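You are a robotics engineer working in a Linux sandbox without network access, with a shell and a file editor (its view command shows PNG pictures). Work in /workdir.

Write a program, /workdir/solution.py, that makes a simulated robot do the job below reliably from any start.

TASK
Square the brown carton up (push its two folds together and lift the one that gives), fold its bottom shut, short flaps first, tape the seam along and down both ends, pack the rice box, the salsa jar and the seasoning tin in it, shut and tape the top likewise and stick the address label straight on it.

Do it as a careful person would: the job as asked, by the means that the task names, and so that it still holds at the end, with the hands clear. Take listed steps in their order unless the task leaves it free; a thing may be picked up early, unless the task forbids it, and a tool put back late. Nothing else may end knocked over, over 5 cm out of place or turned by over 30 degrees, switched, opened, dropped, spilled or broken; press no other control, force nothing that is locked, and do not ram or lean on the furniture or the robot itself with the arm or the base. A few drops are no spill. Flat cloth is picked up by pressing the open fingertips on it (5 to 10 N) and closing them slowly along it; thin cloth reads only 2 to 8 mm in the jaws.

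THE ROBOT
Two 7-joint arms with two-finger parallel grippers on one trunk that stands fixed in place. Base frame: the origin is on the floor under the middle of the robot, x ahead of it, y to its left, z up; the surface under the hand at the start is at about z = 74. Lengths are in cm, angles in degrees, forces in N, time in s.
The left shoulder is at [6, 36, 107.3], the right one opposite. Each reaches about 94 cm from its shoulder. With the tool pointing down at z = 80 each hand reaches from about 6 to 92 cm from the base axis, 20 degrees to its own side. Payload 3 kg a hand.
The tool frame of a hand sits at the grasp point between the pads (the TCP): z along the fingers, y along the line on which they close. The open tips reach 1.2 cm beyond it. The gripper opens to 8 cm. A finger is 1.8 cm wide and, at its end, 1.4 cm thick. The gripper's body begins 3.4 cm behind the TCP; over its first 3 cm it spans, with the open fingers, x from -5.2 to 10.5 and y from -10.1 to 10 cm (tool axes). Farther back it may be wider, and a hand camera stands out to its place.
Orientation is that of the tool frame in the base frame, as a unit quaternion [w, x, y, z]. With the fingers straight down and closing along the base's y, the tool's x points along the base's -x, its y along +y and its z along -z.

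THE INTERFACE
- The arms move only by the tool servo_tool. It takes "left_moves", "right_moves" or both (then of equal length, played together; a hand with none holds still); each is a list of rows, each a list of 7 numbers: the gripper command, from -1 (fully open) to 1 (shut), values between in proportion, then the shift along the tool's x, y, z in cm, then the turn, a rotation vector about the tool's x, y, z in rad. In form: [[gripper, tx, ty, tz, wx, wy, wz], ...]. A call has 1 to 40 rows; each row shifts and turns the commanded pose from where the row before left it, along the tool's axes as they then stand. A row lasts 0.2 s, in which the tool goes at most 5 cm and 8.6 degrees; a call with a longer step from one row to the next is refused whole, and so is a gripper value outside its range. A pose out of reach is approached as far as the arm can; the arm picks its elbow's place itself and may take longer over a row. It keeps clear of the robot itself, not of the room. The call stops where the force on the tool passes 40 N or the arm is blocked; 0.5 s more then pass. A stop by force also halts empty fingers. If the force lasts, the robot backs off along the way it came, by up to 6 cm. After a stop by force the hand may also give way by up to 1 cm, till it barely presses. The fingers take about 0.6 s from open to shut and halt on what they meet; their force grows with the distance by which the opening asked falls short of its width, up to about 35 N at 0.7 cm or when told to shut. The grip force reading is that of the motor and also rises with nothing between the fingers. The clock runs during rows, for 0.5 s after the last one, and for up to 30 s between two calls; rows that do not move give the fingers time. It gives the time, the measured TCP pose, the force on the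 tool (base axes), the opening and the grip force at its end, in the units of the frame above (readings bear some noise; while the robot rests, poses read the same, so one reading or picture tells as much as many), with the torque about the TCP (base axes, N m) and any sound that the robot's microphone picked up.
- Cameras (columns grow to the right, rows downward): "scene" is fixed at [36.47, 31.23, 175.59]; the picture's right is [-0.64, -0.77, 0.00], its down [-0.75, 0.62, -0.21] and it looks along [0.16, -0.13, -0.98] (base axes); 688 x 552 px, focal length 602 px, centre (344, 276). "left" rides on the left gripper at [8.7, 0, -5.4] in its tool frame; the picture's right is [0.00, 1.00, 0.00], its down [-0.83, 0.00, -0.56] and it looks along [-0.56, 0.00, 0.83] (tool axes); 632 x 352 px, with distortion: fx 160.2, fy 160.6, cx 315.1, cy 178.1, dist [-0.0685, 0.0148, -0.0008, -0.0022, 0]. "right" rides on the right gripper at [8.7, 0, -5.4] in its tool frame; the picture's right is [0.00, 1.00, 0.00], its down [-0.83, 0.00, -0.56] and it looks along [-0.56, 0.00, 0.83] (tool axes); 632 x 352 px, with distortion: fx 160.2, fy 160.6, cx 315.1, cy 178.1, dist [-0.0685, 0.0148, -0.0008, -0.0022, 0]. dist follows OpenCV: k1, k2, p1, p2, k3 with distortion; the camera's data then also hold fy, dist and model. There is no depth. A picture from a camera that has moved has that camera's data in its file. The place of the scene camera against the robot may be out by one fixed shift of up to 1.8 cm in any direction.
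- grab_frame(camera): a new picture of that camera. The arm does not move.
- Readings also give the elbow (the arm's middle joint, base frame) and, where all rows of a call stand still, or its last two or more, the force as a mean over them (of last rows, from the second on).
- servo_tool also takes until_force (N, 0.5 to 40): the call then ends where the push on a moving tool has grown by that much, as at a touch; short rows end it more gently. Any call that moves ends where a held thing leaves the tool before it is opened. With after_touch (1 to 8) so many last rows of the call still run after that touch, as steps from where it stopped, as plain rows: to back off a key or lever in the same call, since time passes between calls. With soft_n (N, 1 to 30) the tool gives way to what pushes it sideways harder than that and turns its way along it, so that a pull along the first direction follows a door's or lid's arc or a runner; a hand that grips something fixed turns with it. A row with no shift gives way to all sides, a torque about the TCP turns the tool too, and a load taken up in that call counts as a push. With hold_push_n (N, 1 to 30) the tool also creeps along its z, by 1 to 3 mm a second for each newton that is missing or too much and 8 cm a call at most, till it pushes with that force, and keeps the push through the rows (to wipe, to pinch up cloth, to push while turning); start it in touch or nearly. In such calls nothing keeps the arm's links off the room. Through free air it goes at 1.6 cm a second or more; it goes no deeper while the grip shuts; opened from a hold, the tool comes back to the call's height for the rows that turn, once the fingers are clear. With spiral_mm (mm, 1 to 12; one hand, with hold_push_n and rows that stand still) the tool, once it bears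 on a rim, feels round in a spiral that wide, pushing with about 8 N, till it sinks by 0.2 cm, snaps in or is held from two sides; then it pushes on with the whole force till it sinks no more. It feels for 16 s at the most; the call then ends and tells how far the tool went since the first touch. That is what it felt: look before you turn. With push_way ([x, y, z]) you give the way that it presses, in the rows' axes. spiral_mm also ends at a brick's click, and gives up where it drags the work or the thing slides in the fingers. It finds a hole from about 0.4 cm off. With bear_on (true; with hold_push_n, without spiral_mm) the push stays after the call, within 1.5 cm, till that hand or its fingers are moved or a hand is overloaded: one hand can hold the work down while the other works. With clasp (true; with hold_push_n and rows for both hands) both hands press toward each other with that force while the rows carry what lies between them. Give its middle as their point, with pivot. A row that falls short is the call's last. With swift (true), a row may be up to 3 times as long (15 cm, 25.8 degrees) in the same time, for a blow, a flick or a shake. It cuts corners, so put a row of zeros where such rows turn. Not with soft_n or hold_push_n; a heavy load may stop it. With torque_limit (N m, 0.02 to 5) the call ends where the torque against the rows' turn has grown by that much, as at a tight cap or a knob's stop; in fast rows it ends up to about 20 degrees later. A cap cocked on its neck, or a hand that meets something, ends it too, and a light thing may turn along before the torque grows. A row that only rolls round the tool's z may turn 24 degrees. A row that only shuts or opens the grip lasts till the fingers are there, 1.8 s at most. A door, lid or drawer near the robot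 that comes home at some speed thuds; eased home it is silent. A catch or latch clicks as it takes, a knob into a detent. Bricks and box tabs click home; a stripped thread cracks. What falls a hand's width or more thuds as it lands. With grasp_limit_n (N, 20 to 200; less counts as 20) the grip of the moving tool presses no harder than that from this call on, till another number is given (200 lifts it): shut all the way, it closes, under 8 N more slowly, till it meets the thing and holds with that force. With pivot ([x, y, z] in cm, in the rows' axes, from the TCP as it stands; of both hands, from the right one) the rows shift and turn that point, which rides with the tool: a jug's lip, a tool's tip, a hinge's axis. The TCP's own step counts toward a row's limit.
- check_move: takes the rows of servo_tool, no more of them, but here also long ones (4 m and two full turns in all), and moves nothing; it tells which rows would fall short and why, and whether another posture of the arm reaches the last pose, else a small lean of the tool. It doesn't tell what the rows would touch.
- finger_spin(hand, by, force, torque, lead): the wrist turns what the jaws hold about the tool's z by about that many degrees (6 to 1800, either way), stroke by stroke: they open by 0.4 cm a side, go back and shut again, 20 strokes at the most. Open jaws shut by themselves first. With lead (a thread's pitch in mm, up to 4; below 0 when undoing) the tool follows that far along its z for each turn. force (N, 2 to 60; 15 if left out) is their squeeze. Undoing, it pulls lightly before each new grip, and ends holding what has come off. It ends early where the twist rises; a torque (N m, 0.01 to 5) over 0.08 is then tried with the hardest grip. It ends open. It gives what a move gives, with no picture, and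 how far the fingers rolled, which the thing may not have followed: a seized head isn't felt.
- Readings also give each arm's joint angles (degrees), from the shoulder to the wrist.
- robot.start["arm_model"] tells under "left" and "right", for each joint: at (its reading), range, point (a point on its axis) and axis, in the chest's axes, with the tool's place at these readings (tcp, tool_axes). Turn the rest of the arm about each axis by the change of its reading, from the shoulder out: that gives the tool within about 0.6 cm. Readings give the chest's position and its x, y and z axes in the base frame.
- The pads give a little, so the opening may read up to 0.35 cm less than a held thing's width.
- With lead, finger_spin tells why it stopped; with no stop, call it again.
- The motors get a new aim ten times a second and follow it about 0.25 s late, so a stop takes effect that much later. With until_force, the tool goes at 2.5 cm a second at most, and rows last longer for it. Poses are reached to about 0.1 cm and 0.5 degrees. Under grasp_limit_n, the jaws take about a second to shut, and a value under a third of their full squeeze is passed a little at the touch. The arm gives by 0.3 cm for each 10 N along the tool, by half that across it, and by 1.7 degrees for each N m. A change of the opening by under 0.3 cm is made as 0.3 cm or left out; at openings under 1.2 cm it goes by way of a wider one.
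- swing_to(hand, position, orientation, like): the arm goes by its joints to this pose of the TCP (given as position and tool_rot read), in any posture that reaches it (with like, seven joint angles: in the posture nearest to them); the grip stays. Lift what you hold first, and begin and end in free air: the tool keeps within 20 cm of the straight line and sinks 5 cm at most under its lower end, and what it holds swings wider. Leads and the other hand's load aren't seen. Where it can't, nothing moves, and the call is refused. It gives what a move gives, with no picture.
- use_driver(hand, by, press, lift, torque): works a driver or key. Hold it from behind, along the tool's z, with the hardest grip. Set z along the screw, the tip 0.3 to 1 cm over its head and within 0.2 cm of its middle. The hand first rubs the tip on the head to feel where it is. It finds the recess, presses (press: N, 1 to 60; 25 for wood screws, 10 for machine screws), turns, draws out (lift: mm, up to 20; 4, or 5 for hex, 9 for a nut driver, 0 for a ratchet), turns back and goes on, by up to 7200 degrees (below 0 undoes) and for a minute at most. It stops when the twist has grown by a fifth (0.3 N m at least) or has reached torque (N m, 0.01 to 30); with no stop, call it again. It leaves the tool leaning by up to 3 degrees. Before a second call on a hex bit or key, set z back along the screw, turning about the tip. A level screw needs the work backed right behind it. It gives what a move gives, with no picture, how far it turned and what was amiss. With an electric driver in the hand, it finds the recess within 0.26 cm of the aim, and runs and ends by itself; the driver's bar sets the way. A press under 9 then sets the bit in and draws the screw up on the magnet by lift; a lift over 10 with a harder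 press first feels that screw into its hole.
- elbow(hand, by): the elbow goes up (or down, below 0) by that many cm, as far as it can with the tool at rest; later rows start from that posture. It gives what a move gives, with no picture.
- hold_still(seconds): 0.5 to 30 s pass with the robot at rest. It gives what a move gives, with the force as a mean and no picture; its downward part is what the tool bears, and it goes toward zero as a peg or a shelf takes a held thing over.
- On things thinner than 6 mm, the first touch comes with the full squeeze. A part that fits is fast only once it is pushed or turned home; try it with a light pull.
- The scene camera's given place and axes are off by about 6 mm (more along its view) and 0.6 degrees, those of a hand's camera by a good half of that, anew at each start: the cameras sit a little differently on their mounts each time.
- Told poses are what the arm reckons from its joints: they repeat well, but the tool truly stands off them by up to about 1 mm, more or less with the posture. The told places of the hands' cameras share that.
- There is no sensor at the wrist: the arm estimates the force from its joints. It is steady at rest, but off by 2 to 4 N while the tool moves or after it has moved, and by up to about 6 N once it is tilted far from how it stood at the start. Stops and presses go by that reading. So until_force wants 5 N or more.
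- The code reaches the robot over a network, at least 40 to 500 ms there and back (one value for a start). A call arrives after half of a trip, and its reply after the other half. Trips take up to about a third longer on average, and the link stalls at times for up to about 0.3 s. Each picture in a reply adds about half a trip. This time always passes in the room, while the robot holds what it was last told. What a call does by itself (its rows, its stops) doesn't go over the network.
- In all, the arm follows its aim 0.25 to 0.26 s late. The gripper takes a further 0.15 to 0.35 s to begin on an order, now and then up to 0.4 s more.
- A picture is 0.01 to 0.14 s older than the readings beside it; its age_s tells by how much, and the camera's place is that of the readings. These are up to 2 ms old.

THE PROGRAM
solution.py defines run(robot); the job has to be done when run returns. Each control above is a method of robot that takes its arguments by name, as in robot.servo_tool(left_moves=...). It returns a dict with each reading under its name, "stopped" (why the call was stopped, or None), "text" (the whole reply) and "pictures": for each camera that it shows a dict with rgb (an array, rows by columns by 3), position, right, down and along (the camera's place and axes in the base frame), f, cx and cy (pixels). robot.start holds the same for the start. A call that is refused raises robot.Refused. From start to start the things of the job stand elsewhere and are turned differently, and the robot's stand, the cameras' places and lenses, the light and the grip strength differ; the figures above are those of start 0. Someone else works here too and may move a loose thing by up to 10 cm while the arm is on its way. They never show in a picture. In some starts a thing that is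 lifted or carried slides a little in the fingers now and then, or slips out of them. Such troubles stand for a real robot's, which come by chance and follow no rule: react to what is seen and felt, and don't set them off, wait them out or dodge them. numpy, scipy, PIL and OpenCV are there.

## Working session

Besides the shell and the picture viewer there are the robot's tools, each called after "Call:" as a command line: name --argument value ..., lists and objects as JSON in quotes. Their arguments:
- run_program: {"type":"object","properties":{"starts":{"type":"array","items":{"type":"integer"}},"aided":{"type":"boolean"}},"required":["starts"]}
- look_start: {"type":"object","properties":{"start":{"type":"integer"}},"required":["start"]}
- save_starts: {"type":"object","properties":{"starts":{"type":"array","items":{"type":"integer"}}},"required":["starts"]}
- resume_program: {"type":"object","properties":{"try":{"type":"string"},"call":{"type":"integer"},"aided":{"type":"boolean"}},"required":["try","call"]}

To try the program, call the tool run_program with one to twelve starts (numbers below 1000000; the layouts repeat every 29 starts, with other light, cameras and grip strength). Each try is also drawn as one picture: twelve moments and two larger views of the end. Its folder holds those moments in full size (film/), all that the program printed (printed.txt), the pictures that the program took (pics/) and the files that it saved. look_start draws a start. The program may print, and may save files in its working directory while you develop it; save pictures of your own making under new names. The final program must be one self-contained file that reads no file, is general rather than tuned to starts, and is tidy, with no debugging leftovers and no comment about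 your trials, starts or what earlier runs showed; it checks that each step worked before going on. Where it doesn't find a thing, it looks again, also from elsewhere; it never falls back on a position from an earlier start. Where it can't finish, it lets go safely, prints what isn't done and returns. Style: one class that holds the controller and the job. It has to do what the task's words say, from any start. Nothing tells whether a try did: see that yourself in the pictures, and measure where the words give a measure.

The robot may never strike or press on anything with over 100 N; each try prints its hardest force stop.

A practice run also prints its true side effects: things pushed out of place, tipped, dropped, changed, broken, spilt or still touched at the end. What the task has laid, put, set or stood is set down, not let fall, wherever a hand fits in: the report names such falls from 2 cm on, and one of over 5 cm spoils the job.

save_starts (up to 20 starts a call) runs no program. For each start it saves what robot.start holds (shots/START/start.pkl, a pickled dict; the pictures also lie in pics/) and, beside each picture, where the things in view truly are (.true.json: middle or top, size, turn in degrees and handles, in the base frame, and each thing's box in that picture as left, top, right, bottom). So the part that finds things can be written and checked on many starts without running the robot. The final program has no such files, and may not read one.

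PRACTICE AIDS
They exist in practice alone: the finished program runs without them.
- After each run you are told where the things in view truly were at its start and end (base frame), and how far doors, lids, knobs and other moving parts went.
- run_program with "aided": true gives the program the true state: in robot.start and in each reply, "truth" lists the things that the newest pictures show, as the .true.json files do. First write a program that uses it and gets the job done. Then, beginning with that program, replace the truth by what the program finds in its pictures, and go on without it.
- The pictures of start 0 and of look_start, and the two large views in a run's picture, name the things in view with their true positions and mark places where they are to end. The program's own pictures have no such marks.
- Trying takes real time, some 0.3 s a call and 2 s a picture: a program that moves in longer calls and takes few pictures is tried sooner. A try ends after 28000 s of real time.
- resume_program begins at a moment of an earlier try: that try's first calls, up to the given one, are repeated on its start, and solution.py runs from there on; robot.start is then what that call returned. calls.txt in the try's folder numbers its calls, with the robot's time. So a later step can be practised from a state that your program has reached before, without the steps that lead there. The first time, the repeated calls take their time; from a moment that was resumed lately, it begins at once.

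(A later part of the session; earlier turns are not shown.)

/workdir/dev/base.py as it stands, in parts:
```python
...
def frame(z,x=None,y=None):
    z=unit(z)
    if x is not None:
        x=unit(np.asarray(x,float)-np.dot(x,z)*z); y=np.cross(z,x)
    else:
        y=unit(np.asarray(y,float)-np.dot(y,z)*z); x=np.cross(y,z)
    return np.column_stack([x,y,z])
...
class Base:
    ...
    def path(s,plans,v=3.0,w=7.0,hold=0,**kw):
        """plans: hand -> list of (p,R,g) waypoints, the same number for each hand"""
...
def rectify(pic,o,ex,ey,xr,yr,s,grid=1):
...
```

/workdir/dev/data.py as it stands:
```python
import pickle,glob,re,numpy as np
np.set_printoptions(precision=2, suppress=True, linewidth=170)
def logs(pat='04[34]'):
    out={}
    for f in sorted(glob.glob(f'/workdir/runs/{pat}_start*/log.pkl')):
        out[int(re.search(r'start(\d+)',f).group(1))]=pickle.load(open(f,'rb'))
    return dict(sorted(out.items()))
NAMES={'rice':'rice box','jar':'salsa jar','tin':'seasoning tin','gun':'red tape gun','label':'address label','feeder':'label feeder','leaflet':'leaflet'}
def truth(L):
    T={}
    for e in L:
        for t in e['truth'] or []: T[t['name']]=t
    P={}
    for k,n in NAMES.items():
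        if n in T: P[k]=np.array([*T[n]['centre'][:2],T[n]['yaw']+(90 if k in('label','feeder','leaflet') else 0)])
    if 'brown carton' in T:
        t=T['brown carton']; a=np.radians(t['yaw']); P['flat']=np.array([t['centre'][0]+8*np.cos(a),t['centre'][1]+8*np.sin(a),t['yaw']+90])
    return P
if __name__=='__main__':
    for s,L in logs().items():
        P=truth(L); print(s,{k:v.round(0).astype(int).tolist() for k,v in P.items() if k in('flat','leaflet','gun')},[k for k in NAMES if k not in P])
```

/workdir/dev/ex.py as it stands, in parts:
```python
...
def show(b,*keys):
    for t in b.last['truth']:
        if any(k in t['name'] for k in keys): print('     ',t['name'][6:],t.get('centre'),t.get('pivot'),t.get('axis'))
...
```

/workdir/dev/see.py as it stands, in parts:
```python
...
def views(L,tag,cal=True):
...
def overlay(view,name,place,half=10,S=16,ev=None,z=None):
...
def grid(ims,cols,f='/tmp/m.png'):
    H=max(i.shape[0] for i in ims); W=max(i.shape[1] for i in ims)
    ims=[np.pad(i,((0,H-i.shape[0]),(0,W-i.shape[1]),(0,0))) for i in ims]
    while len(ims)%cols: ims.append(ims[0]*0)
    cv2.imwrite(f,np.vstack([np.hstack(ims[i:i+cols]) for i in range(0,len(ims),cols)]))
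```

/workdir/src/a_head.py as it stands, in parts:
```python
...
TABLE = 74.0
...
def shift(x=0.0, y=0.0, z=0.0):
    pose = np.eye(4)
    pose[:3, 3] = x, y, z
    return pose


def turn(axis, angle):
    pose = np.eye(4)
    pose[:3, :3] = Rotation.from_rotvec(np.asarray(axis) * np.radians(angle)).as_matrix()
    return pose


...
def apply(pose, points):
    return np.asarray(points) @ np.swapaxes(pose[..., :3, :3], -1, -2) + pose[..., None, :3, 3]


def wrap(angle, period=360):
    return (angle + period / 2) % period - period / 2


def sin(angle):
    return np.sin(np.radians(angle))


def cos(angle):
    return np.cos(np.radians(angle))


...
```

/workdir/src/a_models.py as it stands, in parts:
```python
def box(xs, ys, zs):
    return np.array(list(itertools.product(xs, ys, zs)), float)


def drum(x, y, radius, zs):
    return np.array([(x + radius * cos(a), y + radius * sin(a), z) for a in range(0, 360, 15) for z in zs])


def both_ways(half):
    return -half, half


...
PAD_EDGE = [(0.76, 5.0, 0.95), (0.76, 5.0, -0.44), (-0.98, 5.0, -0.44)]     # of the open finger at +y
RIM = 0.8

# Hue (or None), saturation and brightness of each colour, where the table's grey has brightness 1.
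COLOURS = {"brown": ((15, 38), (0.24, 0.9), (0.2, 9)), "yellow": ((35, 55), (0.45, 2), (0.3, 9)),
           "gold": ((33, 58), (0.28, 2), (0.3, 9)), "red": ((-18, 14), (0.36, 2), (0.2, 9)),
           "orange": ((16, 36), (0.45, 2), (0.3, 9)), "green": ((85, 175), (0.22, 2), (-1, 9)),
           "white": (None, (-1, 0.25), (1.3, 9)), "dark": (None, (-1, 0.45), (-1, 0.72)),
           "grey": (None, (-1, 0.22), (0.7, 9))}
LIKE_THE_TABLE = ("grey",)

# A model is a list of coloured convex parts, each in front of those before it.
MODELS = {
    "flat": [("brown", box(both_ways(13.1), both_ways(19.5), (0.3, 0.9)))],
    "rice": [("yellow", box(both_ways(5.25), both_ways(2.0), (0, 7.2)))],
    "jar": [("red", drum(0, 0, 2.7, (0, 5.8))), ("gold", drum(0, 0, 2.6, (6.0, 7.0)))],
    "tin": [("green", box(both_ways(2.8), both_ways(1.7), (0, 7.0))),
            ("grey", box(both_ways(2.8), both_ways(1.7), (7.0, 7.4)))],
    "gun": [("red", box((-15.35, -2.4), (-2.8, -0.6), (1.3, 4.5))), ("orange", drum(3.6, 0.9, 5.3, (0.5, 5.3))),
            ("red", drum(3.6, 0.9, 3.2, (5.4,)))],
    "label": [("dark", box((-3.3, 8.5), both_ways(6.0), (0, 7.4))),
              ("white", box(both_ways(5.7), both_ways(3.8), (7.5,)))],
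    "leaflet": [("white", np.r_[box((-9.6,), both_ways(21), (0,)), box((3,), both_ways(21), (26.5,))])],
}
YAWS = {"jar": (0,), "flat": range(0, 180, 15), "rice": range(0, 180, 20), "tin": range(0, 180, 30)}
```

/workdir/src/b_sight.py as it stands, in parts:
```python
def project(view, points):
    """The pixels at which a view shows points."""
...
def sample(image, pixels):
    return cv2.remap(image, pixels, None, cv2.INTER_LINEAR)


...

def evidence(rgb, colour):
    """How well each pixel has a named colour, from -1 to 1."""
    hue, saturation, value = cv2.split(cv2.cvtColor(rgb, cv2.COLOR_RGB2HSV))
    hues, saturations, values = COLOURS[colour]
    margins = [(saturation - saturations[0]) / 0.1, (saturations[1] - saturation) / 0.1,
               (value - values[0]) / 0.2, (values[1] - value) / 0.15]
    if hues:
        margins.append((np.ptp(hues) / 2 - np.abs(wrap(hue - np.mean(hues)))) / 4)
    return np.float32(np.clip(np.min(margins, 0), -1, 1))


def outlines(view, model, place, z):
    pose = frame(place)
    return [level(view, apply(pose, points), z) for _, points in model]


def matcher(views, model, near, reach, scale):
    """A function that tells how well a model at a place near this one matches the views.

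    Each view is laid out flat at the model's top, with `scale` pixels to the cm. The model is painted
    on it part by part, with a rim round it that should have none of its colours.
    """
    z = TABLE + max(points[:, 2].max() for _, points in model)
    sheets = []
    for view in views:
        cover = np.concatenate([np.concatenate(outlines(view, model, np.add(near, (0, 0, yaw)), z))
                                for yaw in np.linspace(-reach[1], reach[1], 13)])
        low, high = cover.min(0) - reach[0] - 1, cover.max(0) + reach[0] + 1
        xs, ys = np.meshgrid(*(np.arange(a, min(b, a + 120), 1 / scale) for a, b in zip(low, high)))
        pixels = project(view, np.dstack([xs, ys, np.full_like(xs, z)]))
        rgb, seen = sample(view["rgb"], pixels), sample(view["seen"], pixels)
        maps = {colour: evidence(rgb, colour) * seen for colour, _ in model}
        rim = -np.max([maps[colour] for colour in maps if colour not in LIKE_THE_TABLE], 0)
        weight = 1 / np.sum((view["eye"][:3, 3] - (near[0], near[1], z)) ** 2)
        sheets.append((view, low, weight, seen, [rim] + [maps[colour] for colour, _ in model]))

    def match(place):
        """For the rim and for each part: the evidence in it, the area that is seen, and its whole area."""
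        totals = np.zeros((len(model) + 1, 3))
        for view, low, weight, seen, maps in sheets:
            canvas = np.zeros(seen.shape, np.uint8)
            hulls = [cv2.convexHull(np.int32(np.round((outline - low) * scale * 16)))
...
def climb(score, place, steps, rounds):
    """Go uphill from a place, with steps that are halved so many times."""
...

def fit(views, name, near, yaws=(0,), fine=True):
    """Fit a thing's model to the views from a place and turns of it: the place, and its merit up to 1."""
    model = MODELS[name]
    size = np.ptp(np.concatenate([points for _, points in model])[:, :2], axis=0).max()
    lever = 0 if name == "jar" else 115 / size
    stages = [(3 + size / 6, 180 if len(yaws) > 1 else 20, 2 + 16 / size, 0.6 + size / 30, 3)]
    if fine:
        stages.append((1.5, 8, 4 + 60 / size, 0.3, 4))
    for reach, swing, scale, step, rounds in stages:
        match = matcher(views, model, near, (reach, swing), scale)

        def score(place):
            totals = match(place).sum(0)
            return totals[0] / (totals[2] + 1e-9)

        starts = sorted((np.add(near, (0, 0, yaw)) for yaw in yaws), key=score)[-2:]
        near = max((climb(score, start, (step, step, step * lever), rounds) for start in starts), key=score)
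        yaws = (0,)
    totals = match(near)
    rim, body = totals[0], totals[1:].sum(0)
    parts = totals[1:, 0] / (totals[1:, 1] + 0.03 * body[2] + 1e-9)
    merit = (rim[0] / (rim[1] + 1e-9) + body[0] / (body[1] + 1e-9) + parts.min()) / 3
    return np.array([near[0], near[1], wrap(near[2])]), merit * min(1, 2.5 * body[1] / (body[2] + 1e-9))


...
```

View /tmp/m.png

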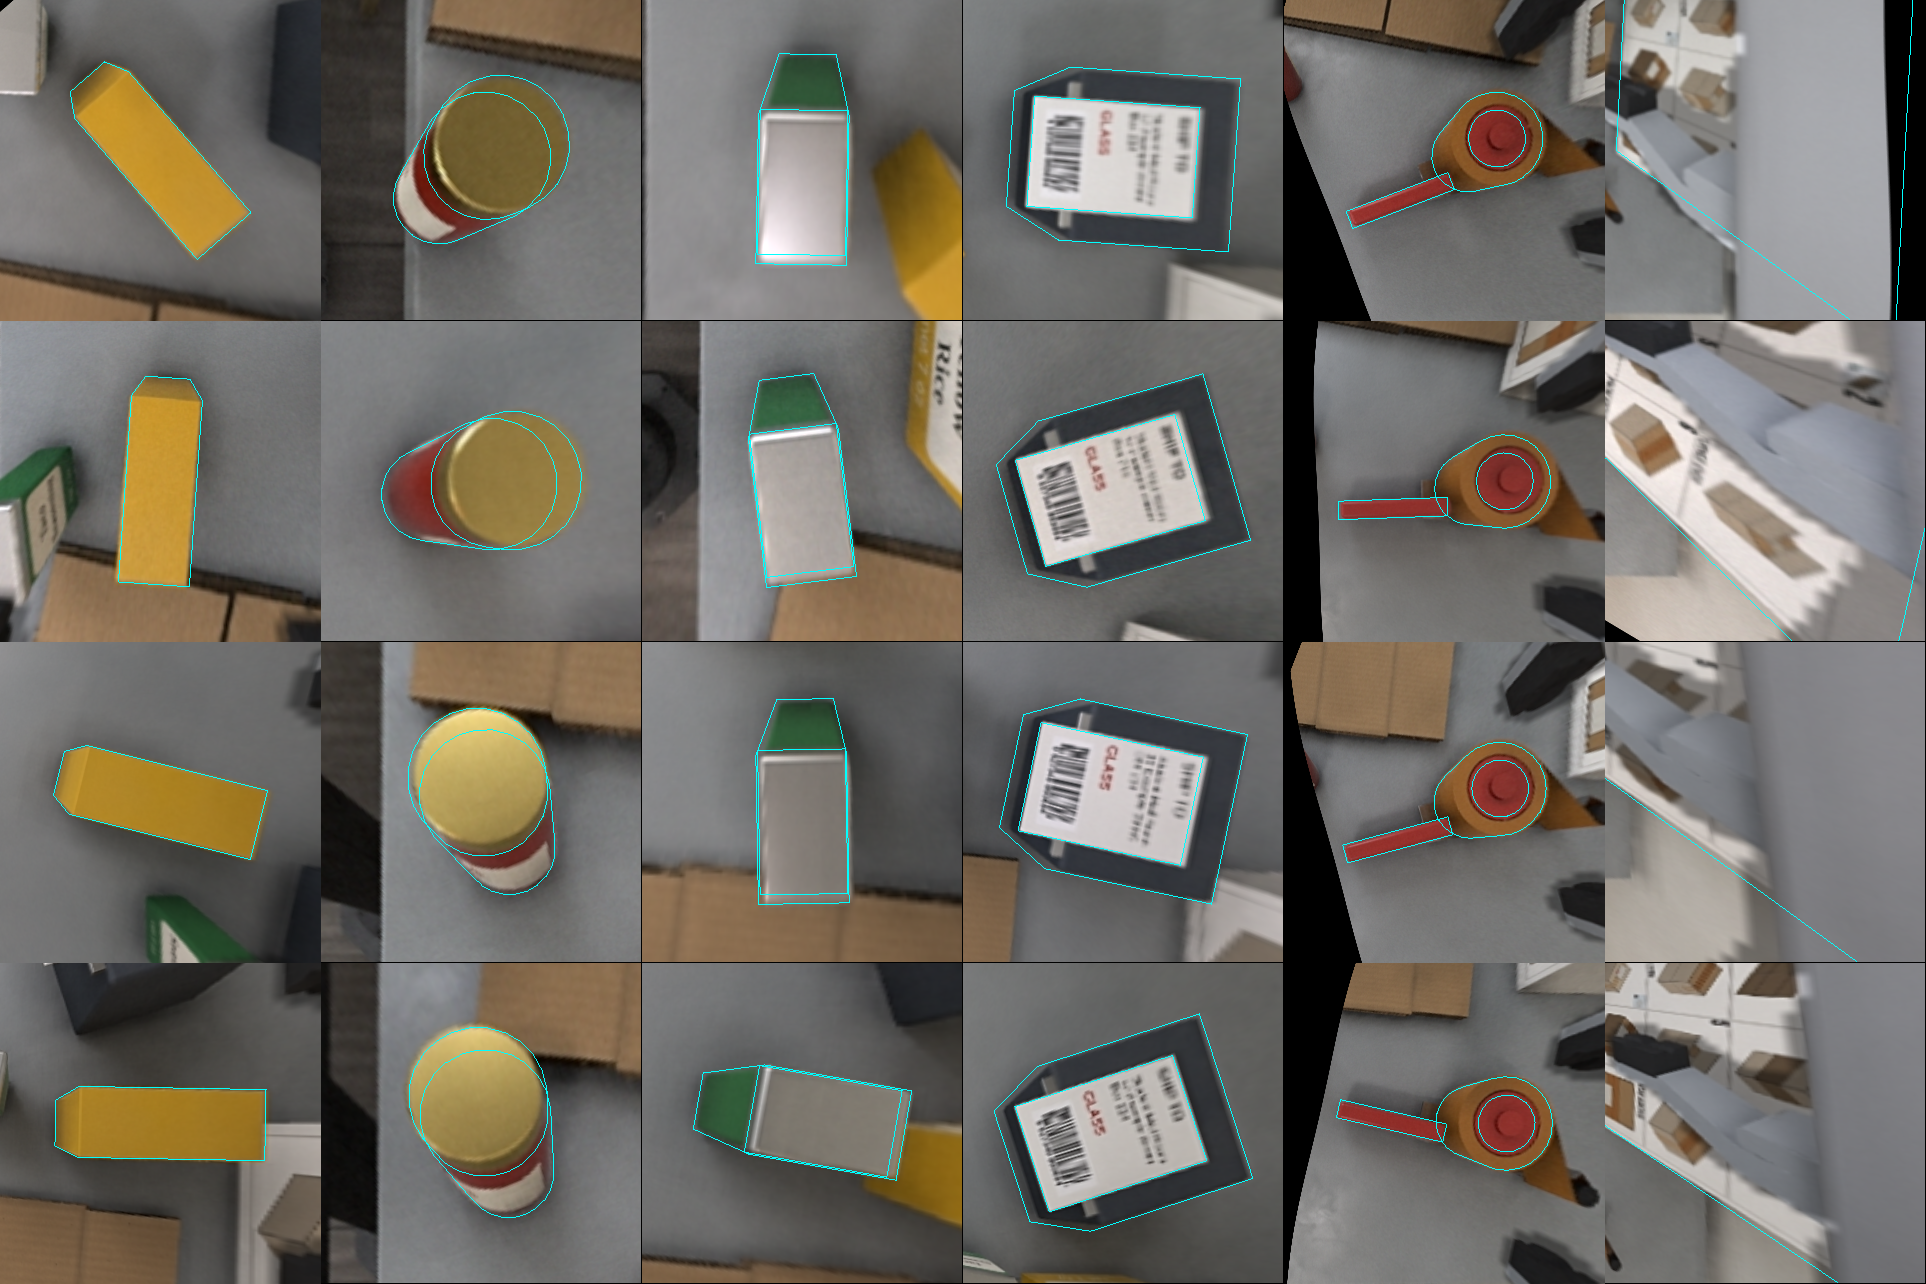

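```bash
cd /workdir; python - <<'E'
import sys; sys.path.insert(0,'dev')
from see import *
from base import rectify,rot
D=logs(); ims=[]
for s,tag,i in ((4,'S',0),(1,'B',0),(1,'B',1)):
    L=D[s]; P=truth(L); e=[e for e in L if e['tag']==tag][i]
    pic=dict(e['pic'])
    if e['cam']!='scene': pic['position']=views(L,tag)[i]['eye'][:3,3]
    F=frame(P['leaflet']); 
    up=F[:3,:3]@np.array([cos(65),0,sin(65)])
    ims.append(rectify(pic,apply(F,[[-9.6,0,0]])[0],-F[:3,1],up,(-25,25),(-4,34),12,grid=0))
    for k in range(-20,21,10): cv2.line(ims[-1],((k+25)*12,0),((k+25)*12,999),(0,255,0))
    for k in range(0,31,10): cv2.line(ims[-1],(0,(34-k)*12),(999,(34-k)*12),(0,255,0))
e=[e for e in D[9] if e['tag']=='E'][0]
grid(ims,3)
E
```

```text
(no output)
```

View /tmp/m.png

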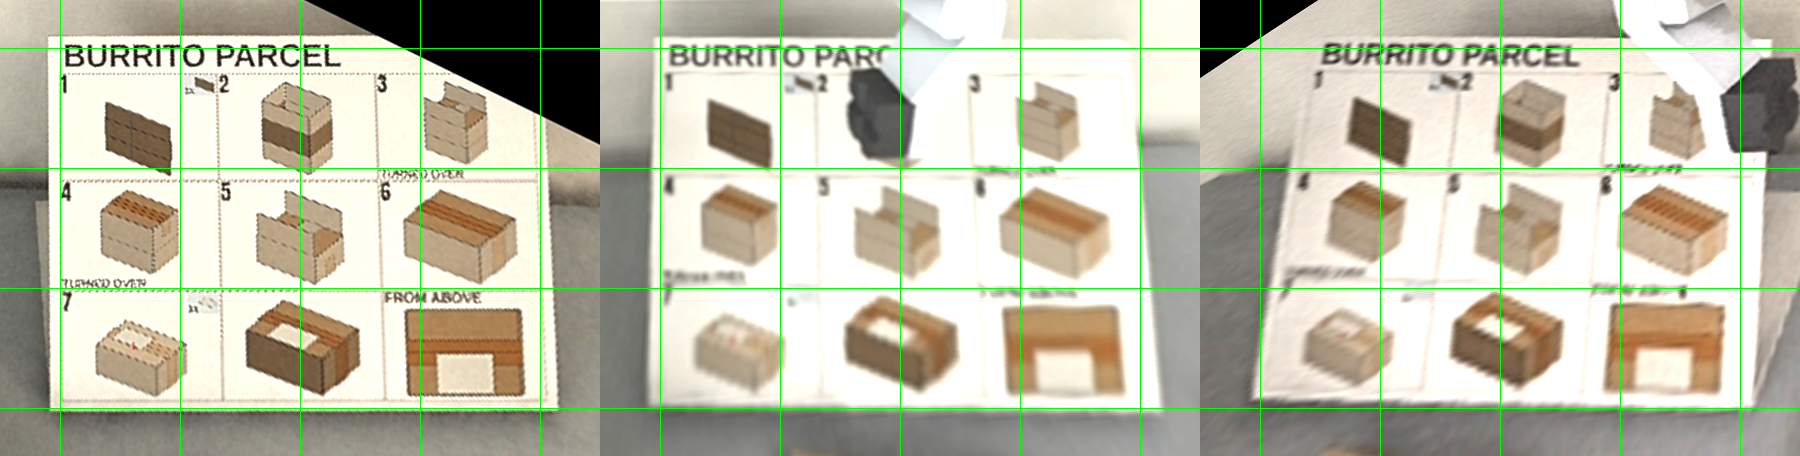

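```bash
cd /workdir; python - <<'E'
s=open('src/a_models.py').read()
s=s.replace('drum(3.6, 0.9, 3.2, (5.4,))','drum(3.6, 0.9, 3.8, (5.4,))')
s=s.replace('''    "leaflet": [("white", np.r_[box((-9.6,), both_ways(21), (0,)), box((3,), both_ways(21), (26.5,))])],
''','''    "leaflet": [(colour, apply(LEAFLET, box((0,), ys, zs))) for colour, ys, zs in (
        ("white", both_ways(21), (0, 10)), ("brown", (-4.4, 4.4), (2.3, 7.8)), ("brown", (-18.5, -9), (1.2, 8.2)))],
''')
s=s.replace('RIM = 0.8\n','RIM = 0.8\nLEAFLET = shift(-9.6) @ turn(Y, 34)     # the leaflet leans back from its lower edge\n')
s=s.replace('"tin": range(0, 180, 30)}','"tin": range(0, 180, 30),\n        "leaflet": range(-75, 76, 15)}')
open('src/a_models.py','w').write(s)
s=open('src/b_sight.py').read()
a=s.index('def matcher'); b=s.index('        xs, ys = np.meshgrid(*(np.arange(a, min')
s=s[:a]+'''def matcher(views, model, places, reach, scale):
    """A function that tells how well a model matches the views, within a reach of these places.

    Each view is laid out flat at the model's top, with `scale` pixels to the cm. The model is painted
    on it part by part, with a rim round it that should have none of its colours.
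    """
    z = TABLE + max(points[:, 2].max() for _, points in model)
    sheets = []
    for view in views:
        cover = np.concatenate([np.concatenate(outlines(view, model, place, z)) for place in places])
        low, high = cover.min(0) - reach, cover.max(0) + reach
'''+s[b:]
s=s.replace('(near[0], near[1], z)) ** 2)','(*places[0][:2], z)) ** 2)')
a=s.index('def fit(')
s=s[:a]+'''def fit(views, name, starts, fine=True):
    """Fit a thing's model to the views from some places: the best place, and its merit up to 1."""
    model = MODELS[name]
    size = np.ptp(np.concatenate([points for _, points in model])[:, :2], axis=0).max()
    lever = 0 if name == "jar" else 115 / size
    stages = [(4 + size / 6, 2 + 16 / size, 0.6 + size / 30, 3), (2.5, 4 + 60 / size, 0.3, 4)]
    for reach, scale, step, rounds in stages[:1 + fine]:
        match = matcher(views, model, starts, reach, scale)

        def score(place):
            totals = match(place).sum(0)
            return totals[0] / (totals[2] + 1e-9)

        ends = [climb(score, start, (step, step, step * lever), rounds) for start in sorted(starts, key=score)[-2:]]
        starts = [max(ends, key=score)]
    x, y, yaw = starts[0]
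    totals = match(starts[0])
    rim, body = totals[0], totals[1:].sum(0)
    parts = totals[1:, 0] / (totals[1:, 1] + 0.03 * body[2] + 1e-9)
    merit = (rim[0] / (rim[1] + 1e-9) + body[0] / (body[1] + 1e-9) + parts.min()) / 3
    return np.array([x, y, wrap(yaw)]), merit * min(1, 2.5 * body[1] / (body[2] + 1e-9))


def search(views, name, centre, radius):
    """Fit a thing from the patches within a radius that may be parts of it: the best place and merit."""
    xs, ys = np.meshgrid(*(np.arange(c - radius, c + radius, 0.4) for c in centre[:2]))
    found = []
    for colour, points in MODELS[name]:
        middle, expected = points.mean(0), cv2.contourArea(cv2.convexHull(np.float32(points[:, :2])))
        patches, tried = [], []
        for view in views if colour not in LIKE_THE_TABLE else ():
            pixels = project(view, np.dstack([xs, ys, np.full_like(xs, TABLE + middle[2])]))
            mask = evidence(sample(view["rgb"], pixels), colour) * sample(view["seen"], pixels) > 0
            mask = cv2.morphologyEx(np.uint8(mask), cv2.MORPH_CLOSE, np.ones((3, 3), np.uint8))
            _, _, stats, centres = cv2.connectedComponentsWithStats(mask)
            patches += zip(np.abs(np.log(0.16 * stats[1:, 4] / expected)), (xs[0, 0], ys[0, 0]) + 0.4 * centres[1:])
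        for misfit, spot in sorted(patches, key=lambda patch: patch[0]):
            if misfit < 2 and len(tried) < 10 and all(np.linalg.norm(spot - other) > 2 for other in tried):
                tried.append(spot)
                found.append(fit(views, name, [(*spot - apply(turn(Z, yaw), [middle])[0, :2], yaw)
                                               for yaw in YAWS.get(name, range(0, 360, 20))], False))
    if not found:
        return None, -1
    return fit(views, name, [max(found, key=lambda item: item[1])[0]])
'''
open('src/b_sight.py','w').write(s)
E
cat > dev/t_search.py <<'E'
from see import *
import time
from multiprocessing import Pool
cv2.setNumThreads(1)
D=logs(); PER={'flat':180,'rice':180,'tin':180,'jar':1e-6}
def job(s):
    L=D[s]; P=truth(L); V=views(L,'A')+(views(L,'B') if s in(1,2,13,15) else []); o={}
    for k in MODELS:
        if k not in PER and k not in NAMES: continue
        t=time.time(); p,m=search(V,k,P['flat'],65); t=time.time()-t
        if p is None: o[k]=[9,9,9,m,t]; continue
        d=p-P[k] if k in P else p*0; d[2]=wrap(d[2],PER.get(k,360)); o[k]=[*d,m,t]
        if k in NAMES and views(L,NAMES[k]):
            p,m=search(views(L,NAMES[k]),k,P[k],16); d=p-P[k]; d[2]=wrap(d[2],PER.get(k,360)); o[k+'*']=[*d,m,0]
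    return o
R=dict(zip(D,Pool(2).map(job,D)))
for k in R[0]:
    A=np.array([r[k] for r in R.values() if k in r]); bad=[(s,np.round(r[k][:4],1).tolist()) for s,r in R.items() if k in r and (np.hypot(*r[k][:2])>(.35 if '*' in k else .8) or abs(r[k][2])>5)]
    print(f'{k:8} med',np.median(A[:,:3],0),'mad',np.median(np.abs(A[:,:3]),0),'merit',np.percentile(A[:,3],[0,50]),'t %.1f'%A[:,4].max(),bad)
E
cd dev; time python t_search.py
```

```text
flat     med [-0.05 -0.24  0.41] mad [0.12 0.24 0.48] merit [0.82 0.87] t 1.7 []
rice     med [-0.08 -0.14  0.13] mad [0.09 0.16 0.68] merit [0.49 0.64] t 0.5 [(3, [-0.3, 0.6, 5.4, 0.6])]
rice*    med [-0.01 -0.05 -0.23] mad [0.09 0.1  0.45] merit [0.85 0.92] t 0.0 []
jar      med [-0.02 -0.11  0.  ] mad [0.09 0.15 0.  ] merit [0.16 0.29] t 0.9 []
jar*     med [-0.02  0.06  0.  ] mad [0.09 0.06 0.  ] merit [0.4  0.44] t 0.0 [(15, [-0.3, 0.4, 0.0, 0.7])]
tin      med [-0.21 -0.13  3.08] mad [0.27 0.18 9.54] merit [0.2  0.45] t 0.5 [(1, [0.0, -0.0, 5.2, 0.4]), (3, [-1.6, 1.6, 69.8, 0.4]), (4, [0.8, 0.2, -55.4, 0.5]), (5, [-0.7, 0.1, 11.2, 0.6]), (6, [0.1, 0.0, 5.1, 0.7]), (7, [-1.2, -1.2, -86.7, 0.5]), (9, [0.2, -0.3, -13.1, 0.4]), (10, [-0.4, -1.1, -66.5, 0.4]), (12, [-0.3, -0.3, 7.9, 0.6]), (14, [-7.2, -5.9, -80.0, 0.2]), (15, [-0.0, -0.1, 7.7, 0.5]), (28, [-1.7, -0.6, 89.5, 0.3])]
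tin*     med [-0.13  1.32  1.99] mad [ 0.45  1.32 52.46] merit [0.52 0.67] t 0.0 [(0, [-1.0, 1.3, 81.9, 0.6]), (1, [-2.6, 8.7, -58.6, 0.7]), (2, [0.6, 1.3, 84.2, 0.5]), (4, [-6.3, 5.3, 66.5, 0.7]), (5, [-0.5, 2.3, 60.4, 0.5]), (6, [0.0, 8.8, -87.8, 0.7]), (8, [-0.1, -0.4, 9.6, 0.7]), (9, [-1.2, 1.1, 86.3, 0.6]), (10, [-5.8, 4.8, -52.5, 0.7]), (12, [0.2, 8.6, -1.1, 0.7]), (13, [-0.5, 7.8, -37.3, 0.6])]
gun      med [ 0.05 -0.1  -0.14] mad [0.06 0.11 0.34] merit [0.66 0.75] t 4.4 []
gun*     med [0.2  0.08 0.16] mad [0.2  0.11 0.28] merit [0.73 0.75] t 0.0 [(2, [0.4, 0.1, 0.7, 0.7]), (6, [0.6, 0.1, 0.4, 0.7])]
label    med [-0.1  -0.15 -0.14] mad [0.23 0.17 0.4 ] merit [0.17 0.44] t 3.2 [(12, [-43.2, -20.1, 81.4, 0.2]), (15, [-76.7, -17.6, 98.9, 0.3])]
label*   med [-0.05 -0.04 -0.17] mad [0.07 0.07 0.3 ] merit [0.47 0.63] t 0.0 []
leaflet  med [0.08 0.   0.  ] mad [0.17 0.02 0.1 ] merit [0.15 0.34] t 7.5 [(6, [0.7, -0.3, -1.0, 0.2])]
real	1m26.045s
user	2m46.140s
sys	0m0.829s
```

```bash
cd /workdir; python - <<'E'
import sys; sys.path.insert(0,'dev')
from see import *
D=logs(); ims=[]
for s,L in D.items():
    if s==15: continue
    P=truth(L)
    for v in views(L,'A')+views(L,'mid seasoning tin')+views(L,'seasoning tin'):
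        MODELS['x']=[('g',box((0,),(0,),(7.4,)))]
        ims.append(overlay(v,'x',P['tin'],7.5,10.4))
grid(ims,12)
E
```

```text
(no output)
```

View /tmp/m.png

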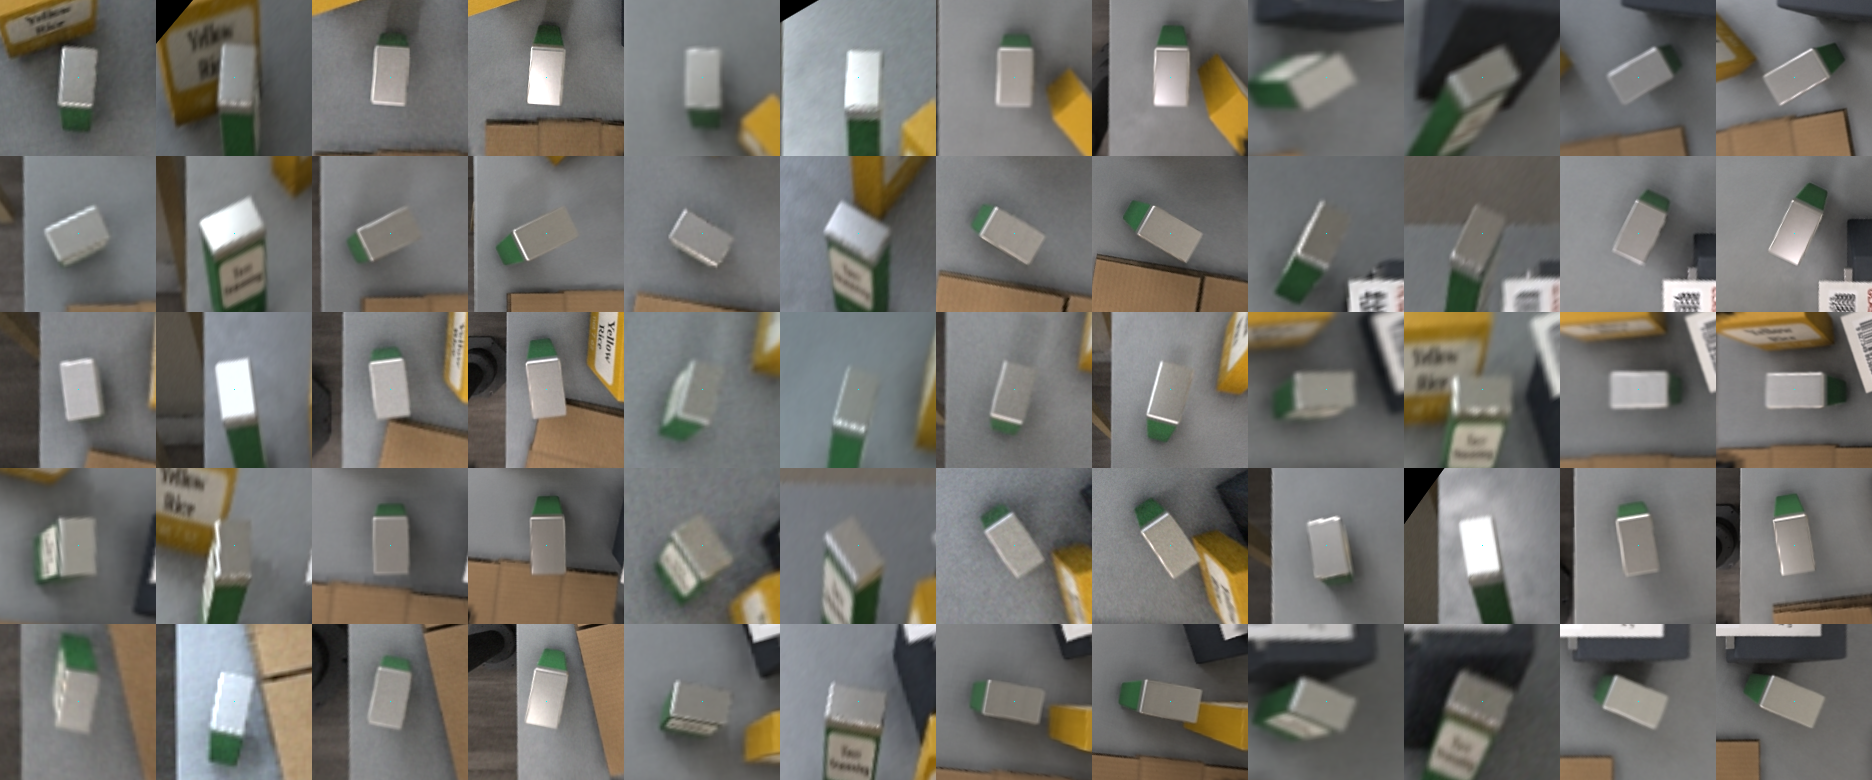

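```bash
cd /workdir; python - <<'E'
s=open('src/a_models.py').read()
s=s.replace('''"dark": (None, (-1, 0.45), (-1, 0.72)),
           "grey": (None, (-1, 0.22), (0.7, 9))}
LIKE_THE_TABLE = ("grey",)''','''"silver": (None, (-1, 0.28), (1.22, 99)),
           "slate": ((170, 280), (-0.02, 0.6), (-1, 0.9)), "dark": (None, (-1, 0.45), (-1, 0.5))}''')
s=s.replace('("grey", box','("silver", box').replace('[("green", box','[("green silver", box').replace('[("red", drum(0, 0, 2.7','[("red white", drum(0, 0, 2.7').replace('("gold", drum','("gold white", drum').replace('[("dark", box((-3.3','[("slate dark", box((-3.3')
s=s.replace('[("yellow", box','[("yellow", box').replace('(1.3, 9)','(1.25, 9)')
s=s.replace("# A model is a list of coloured convex parts, each in front of those before it.","# A model is a list of convex parts, each in front of those before it, with the colours that it may show.")
open('src/a_models.py','w').write(s)
s=open('src/b_sight.py').read()
a=s.index('def evidence'); b=s.index('def outlines')
s=s[:a]+'''def evidence(rgb, colours):
    """How well each pixel has one of the named colours, from -1 to 1."""
    hue, saturation, brightness = cv2.split(cv2.cvtColor(rgb, cv2.COLOR_RGB2HSV))
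    best = np.full_like(hue, -1)
    for colour in colours.split():
        hues, saturations, values = COLOURS[colour]
        value = brightness
        if colour == "silver":      # it differs from the table next to it only by a little more red
            value = (rgb[..., 0] / np.median(np.r_[rgb[..., 0][(saturation < 0.2) & (value > 0.7)], 1])) ** 2
        margins = [(saturation - saturations[0]) / 0.1, (saturations[1] - saturation) / 0.1,
                   (value - values[0]) / 0.2, (values[1] - value) / 0.15]
        if hues:
            margins.append((np.ptp(hues) / 2 - np.abs(wrap(hue - np.mean(hues)))) / 4)
        best = np.maximum(best, np.min(margins, 0))
    return np.float32(np.minimum(best, 1))


'''+s[b:]
s=s.replace('rim = -np.max([maps[colour] for colour in maps if colour not in LIKE_THE_TABLE], 0)','rim = -np.max(list(maps.values()), 0)')
s=s.replace('''    for colour, points in MODELS[name]:
        middle''','''    for colours, points in MODELS[name]:
        colour = colours.split()[0]
        middle''').replace('if colour not in LIKE_THE_TABLE else','if colour != "silver" else')
open('src/b_sight.py','w').write(s)
E
cd dev; time python t_search.py
```

```text
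flat     med [-0.05 -0.24  0.41] mad [0.12 0.24 0.48] merit [0.82 0.87] t 1.6 []
rice     med [-0.08 -0.14  0.13] mad [0.09 0.16 0.68] merit [0.49 0.64] t 0.6 [(3, [-0.3, 0.6, 5.4, 0.6])]
rice*    med [-0.01 -0.05 -0.23] mad [0.09 0.1  0.45] merit [0.85 0.92] t 0.0 []
jar      med [-0.03 -0.06  0.  ] mad [0.1  0.12 0.  ] merit [0.35 0.5 ] t 1.0 [(7, [71.1, 5.3, 0.0, 0.4])]
jar*     med [-0.04  0.04  0.  ] mad [0.08 0.04 0.  ] merit [0.52 0.66] t 0.0 [(15, [-0.3, 0.4, 0.0, 0.6])]
tin      med [-0.15 -0.05  1.38] mad [0.15 0.13 2.42] merit [0.13 0.56] t 0.6 [(3, [-0.3, 0.6, -12.3, 0.4]), (5, [-0.5, 0.2, 9.8, 0.2])]
tin*     med [-0.01 -0.01 -0.04] mad [0.07 0.07 0.77] merit [0.21 0.67] t 0.0 []
gun      med [ 0.05 -0.1  -0.14] mad [0.06 0.11 0.34] merit [0.66 0.75] t 4.5 []
gun*     med [0.2  0.08 0.16] mad [0.2  0.11 0.28] merit [0.73 0.75] t 0.0 [(2, [0.4, 0.1, 0.7, 0.7]), (6, [0.6, 0.1, 0.4, 0.7])]
label    med [-0.05 -0.12 -0.03] mad [0.16 0.17 0.54] merit [0.23 0.46] t 2.8 [(15, [-76.7, -17.5, 98.7, 0.4])]
label*   med [-0.02 -0.03 -0.03] mad [0.06 0.05 0.43] merit [0.5  0.63] t 0.0 []
leaflet  med [0.02 0.   0.  ] mad [0.1  0.02 0.14] merit [0.15 0.34] t 7.7 [(6, [0.9, -0.3, -0.2, 0.2])]
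real	1m29.642s
user	2m55.272s
sys	0m0.874s
```

```bash
cd /workdir; python - <<'E'
import sys; sys.path.insert(0,'dev')
from see import *
D=logs(); ims=[]
MODELS['gun'].insert(1,('orange',np.r_[box((13.3,),(-4.6,),(0.5,5.3)),box((6.8,),(5.1,),(0.5,5.3))]))
MODELS['gun'].insert(1,('dark',drum(14.2,-5.15,1.1,(0.4,5.4))))
for s,tag in ((6,'red tape gun'),(6,'mid red tape gun'),(2,'A')):
    L=D[s]; P=truth(L)
    ims.append(overlay(views(L,tag)[-1],'gun',P['gun'],21,15))
grid(ims,3)
E
```

```text
(no output)
```

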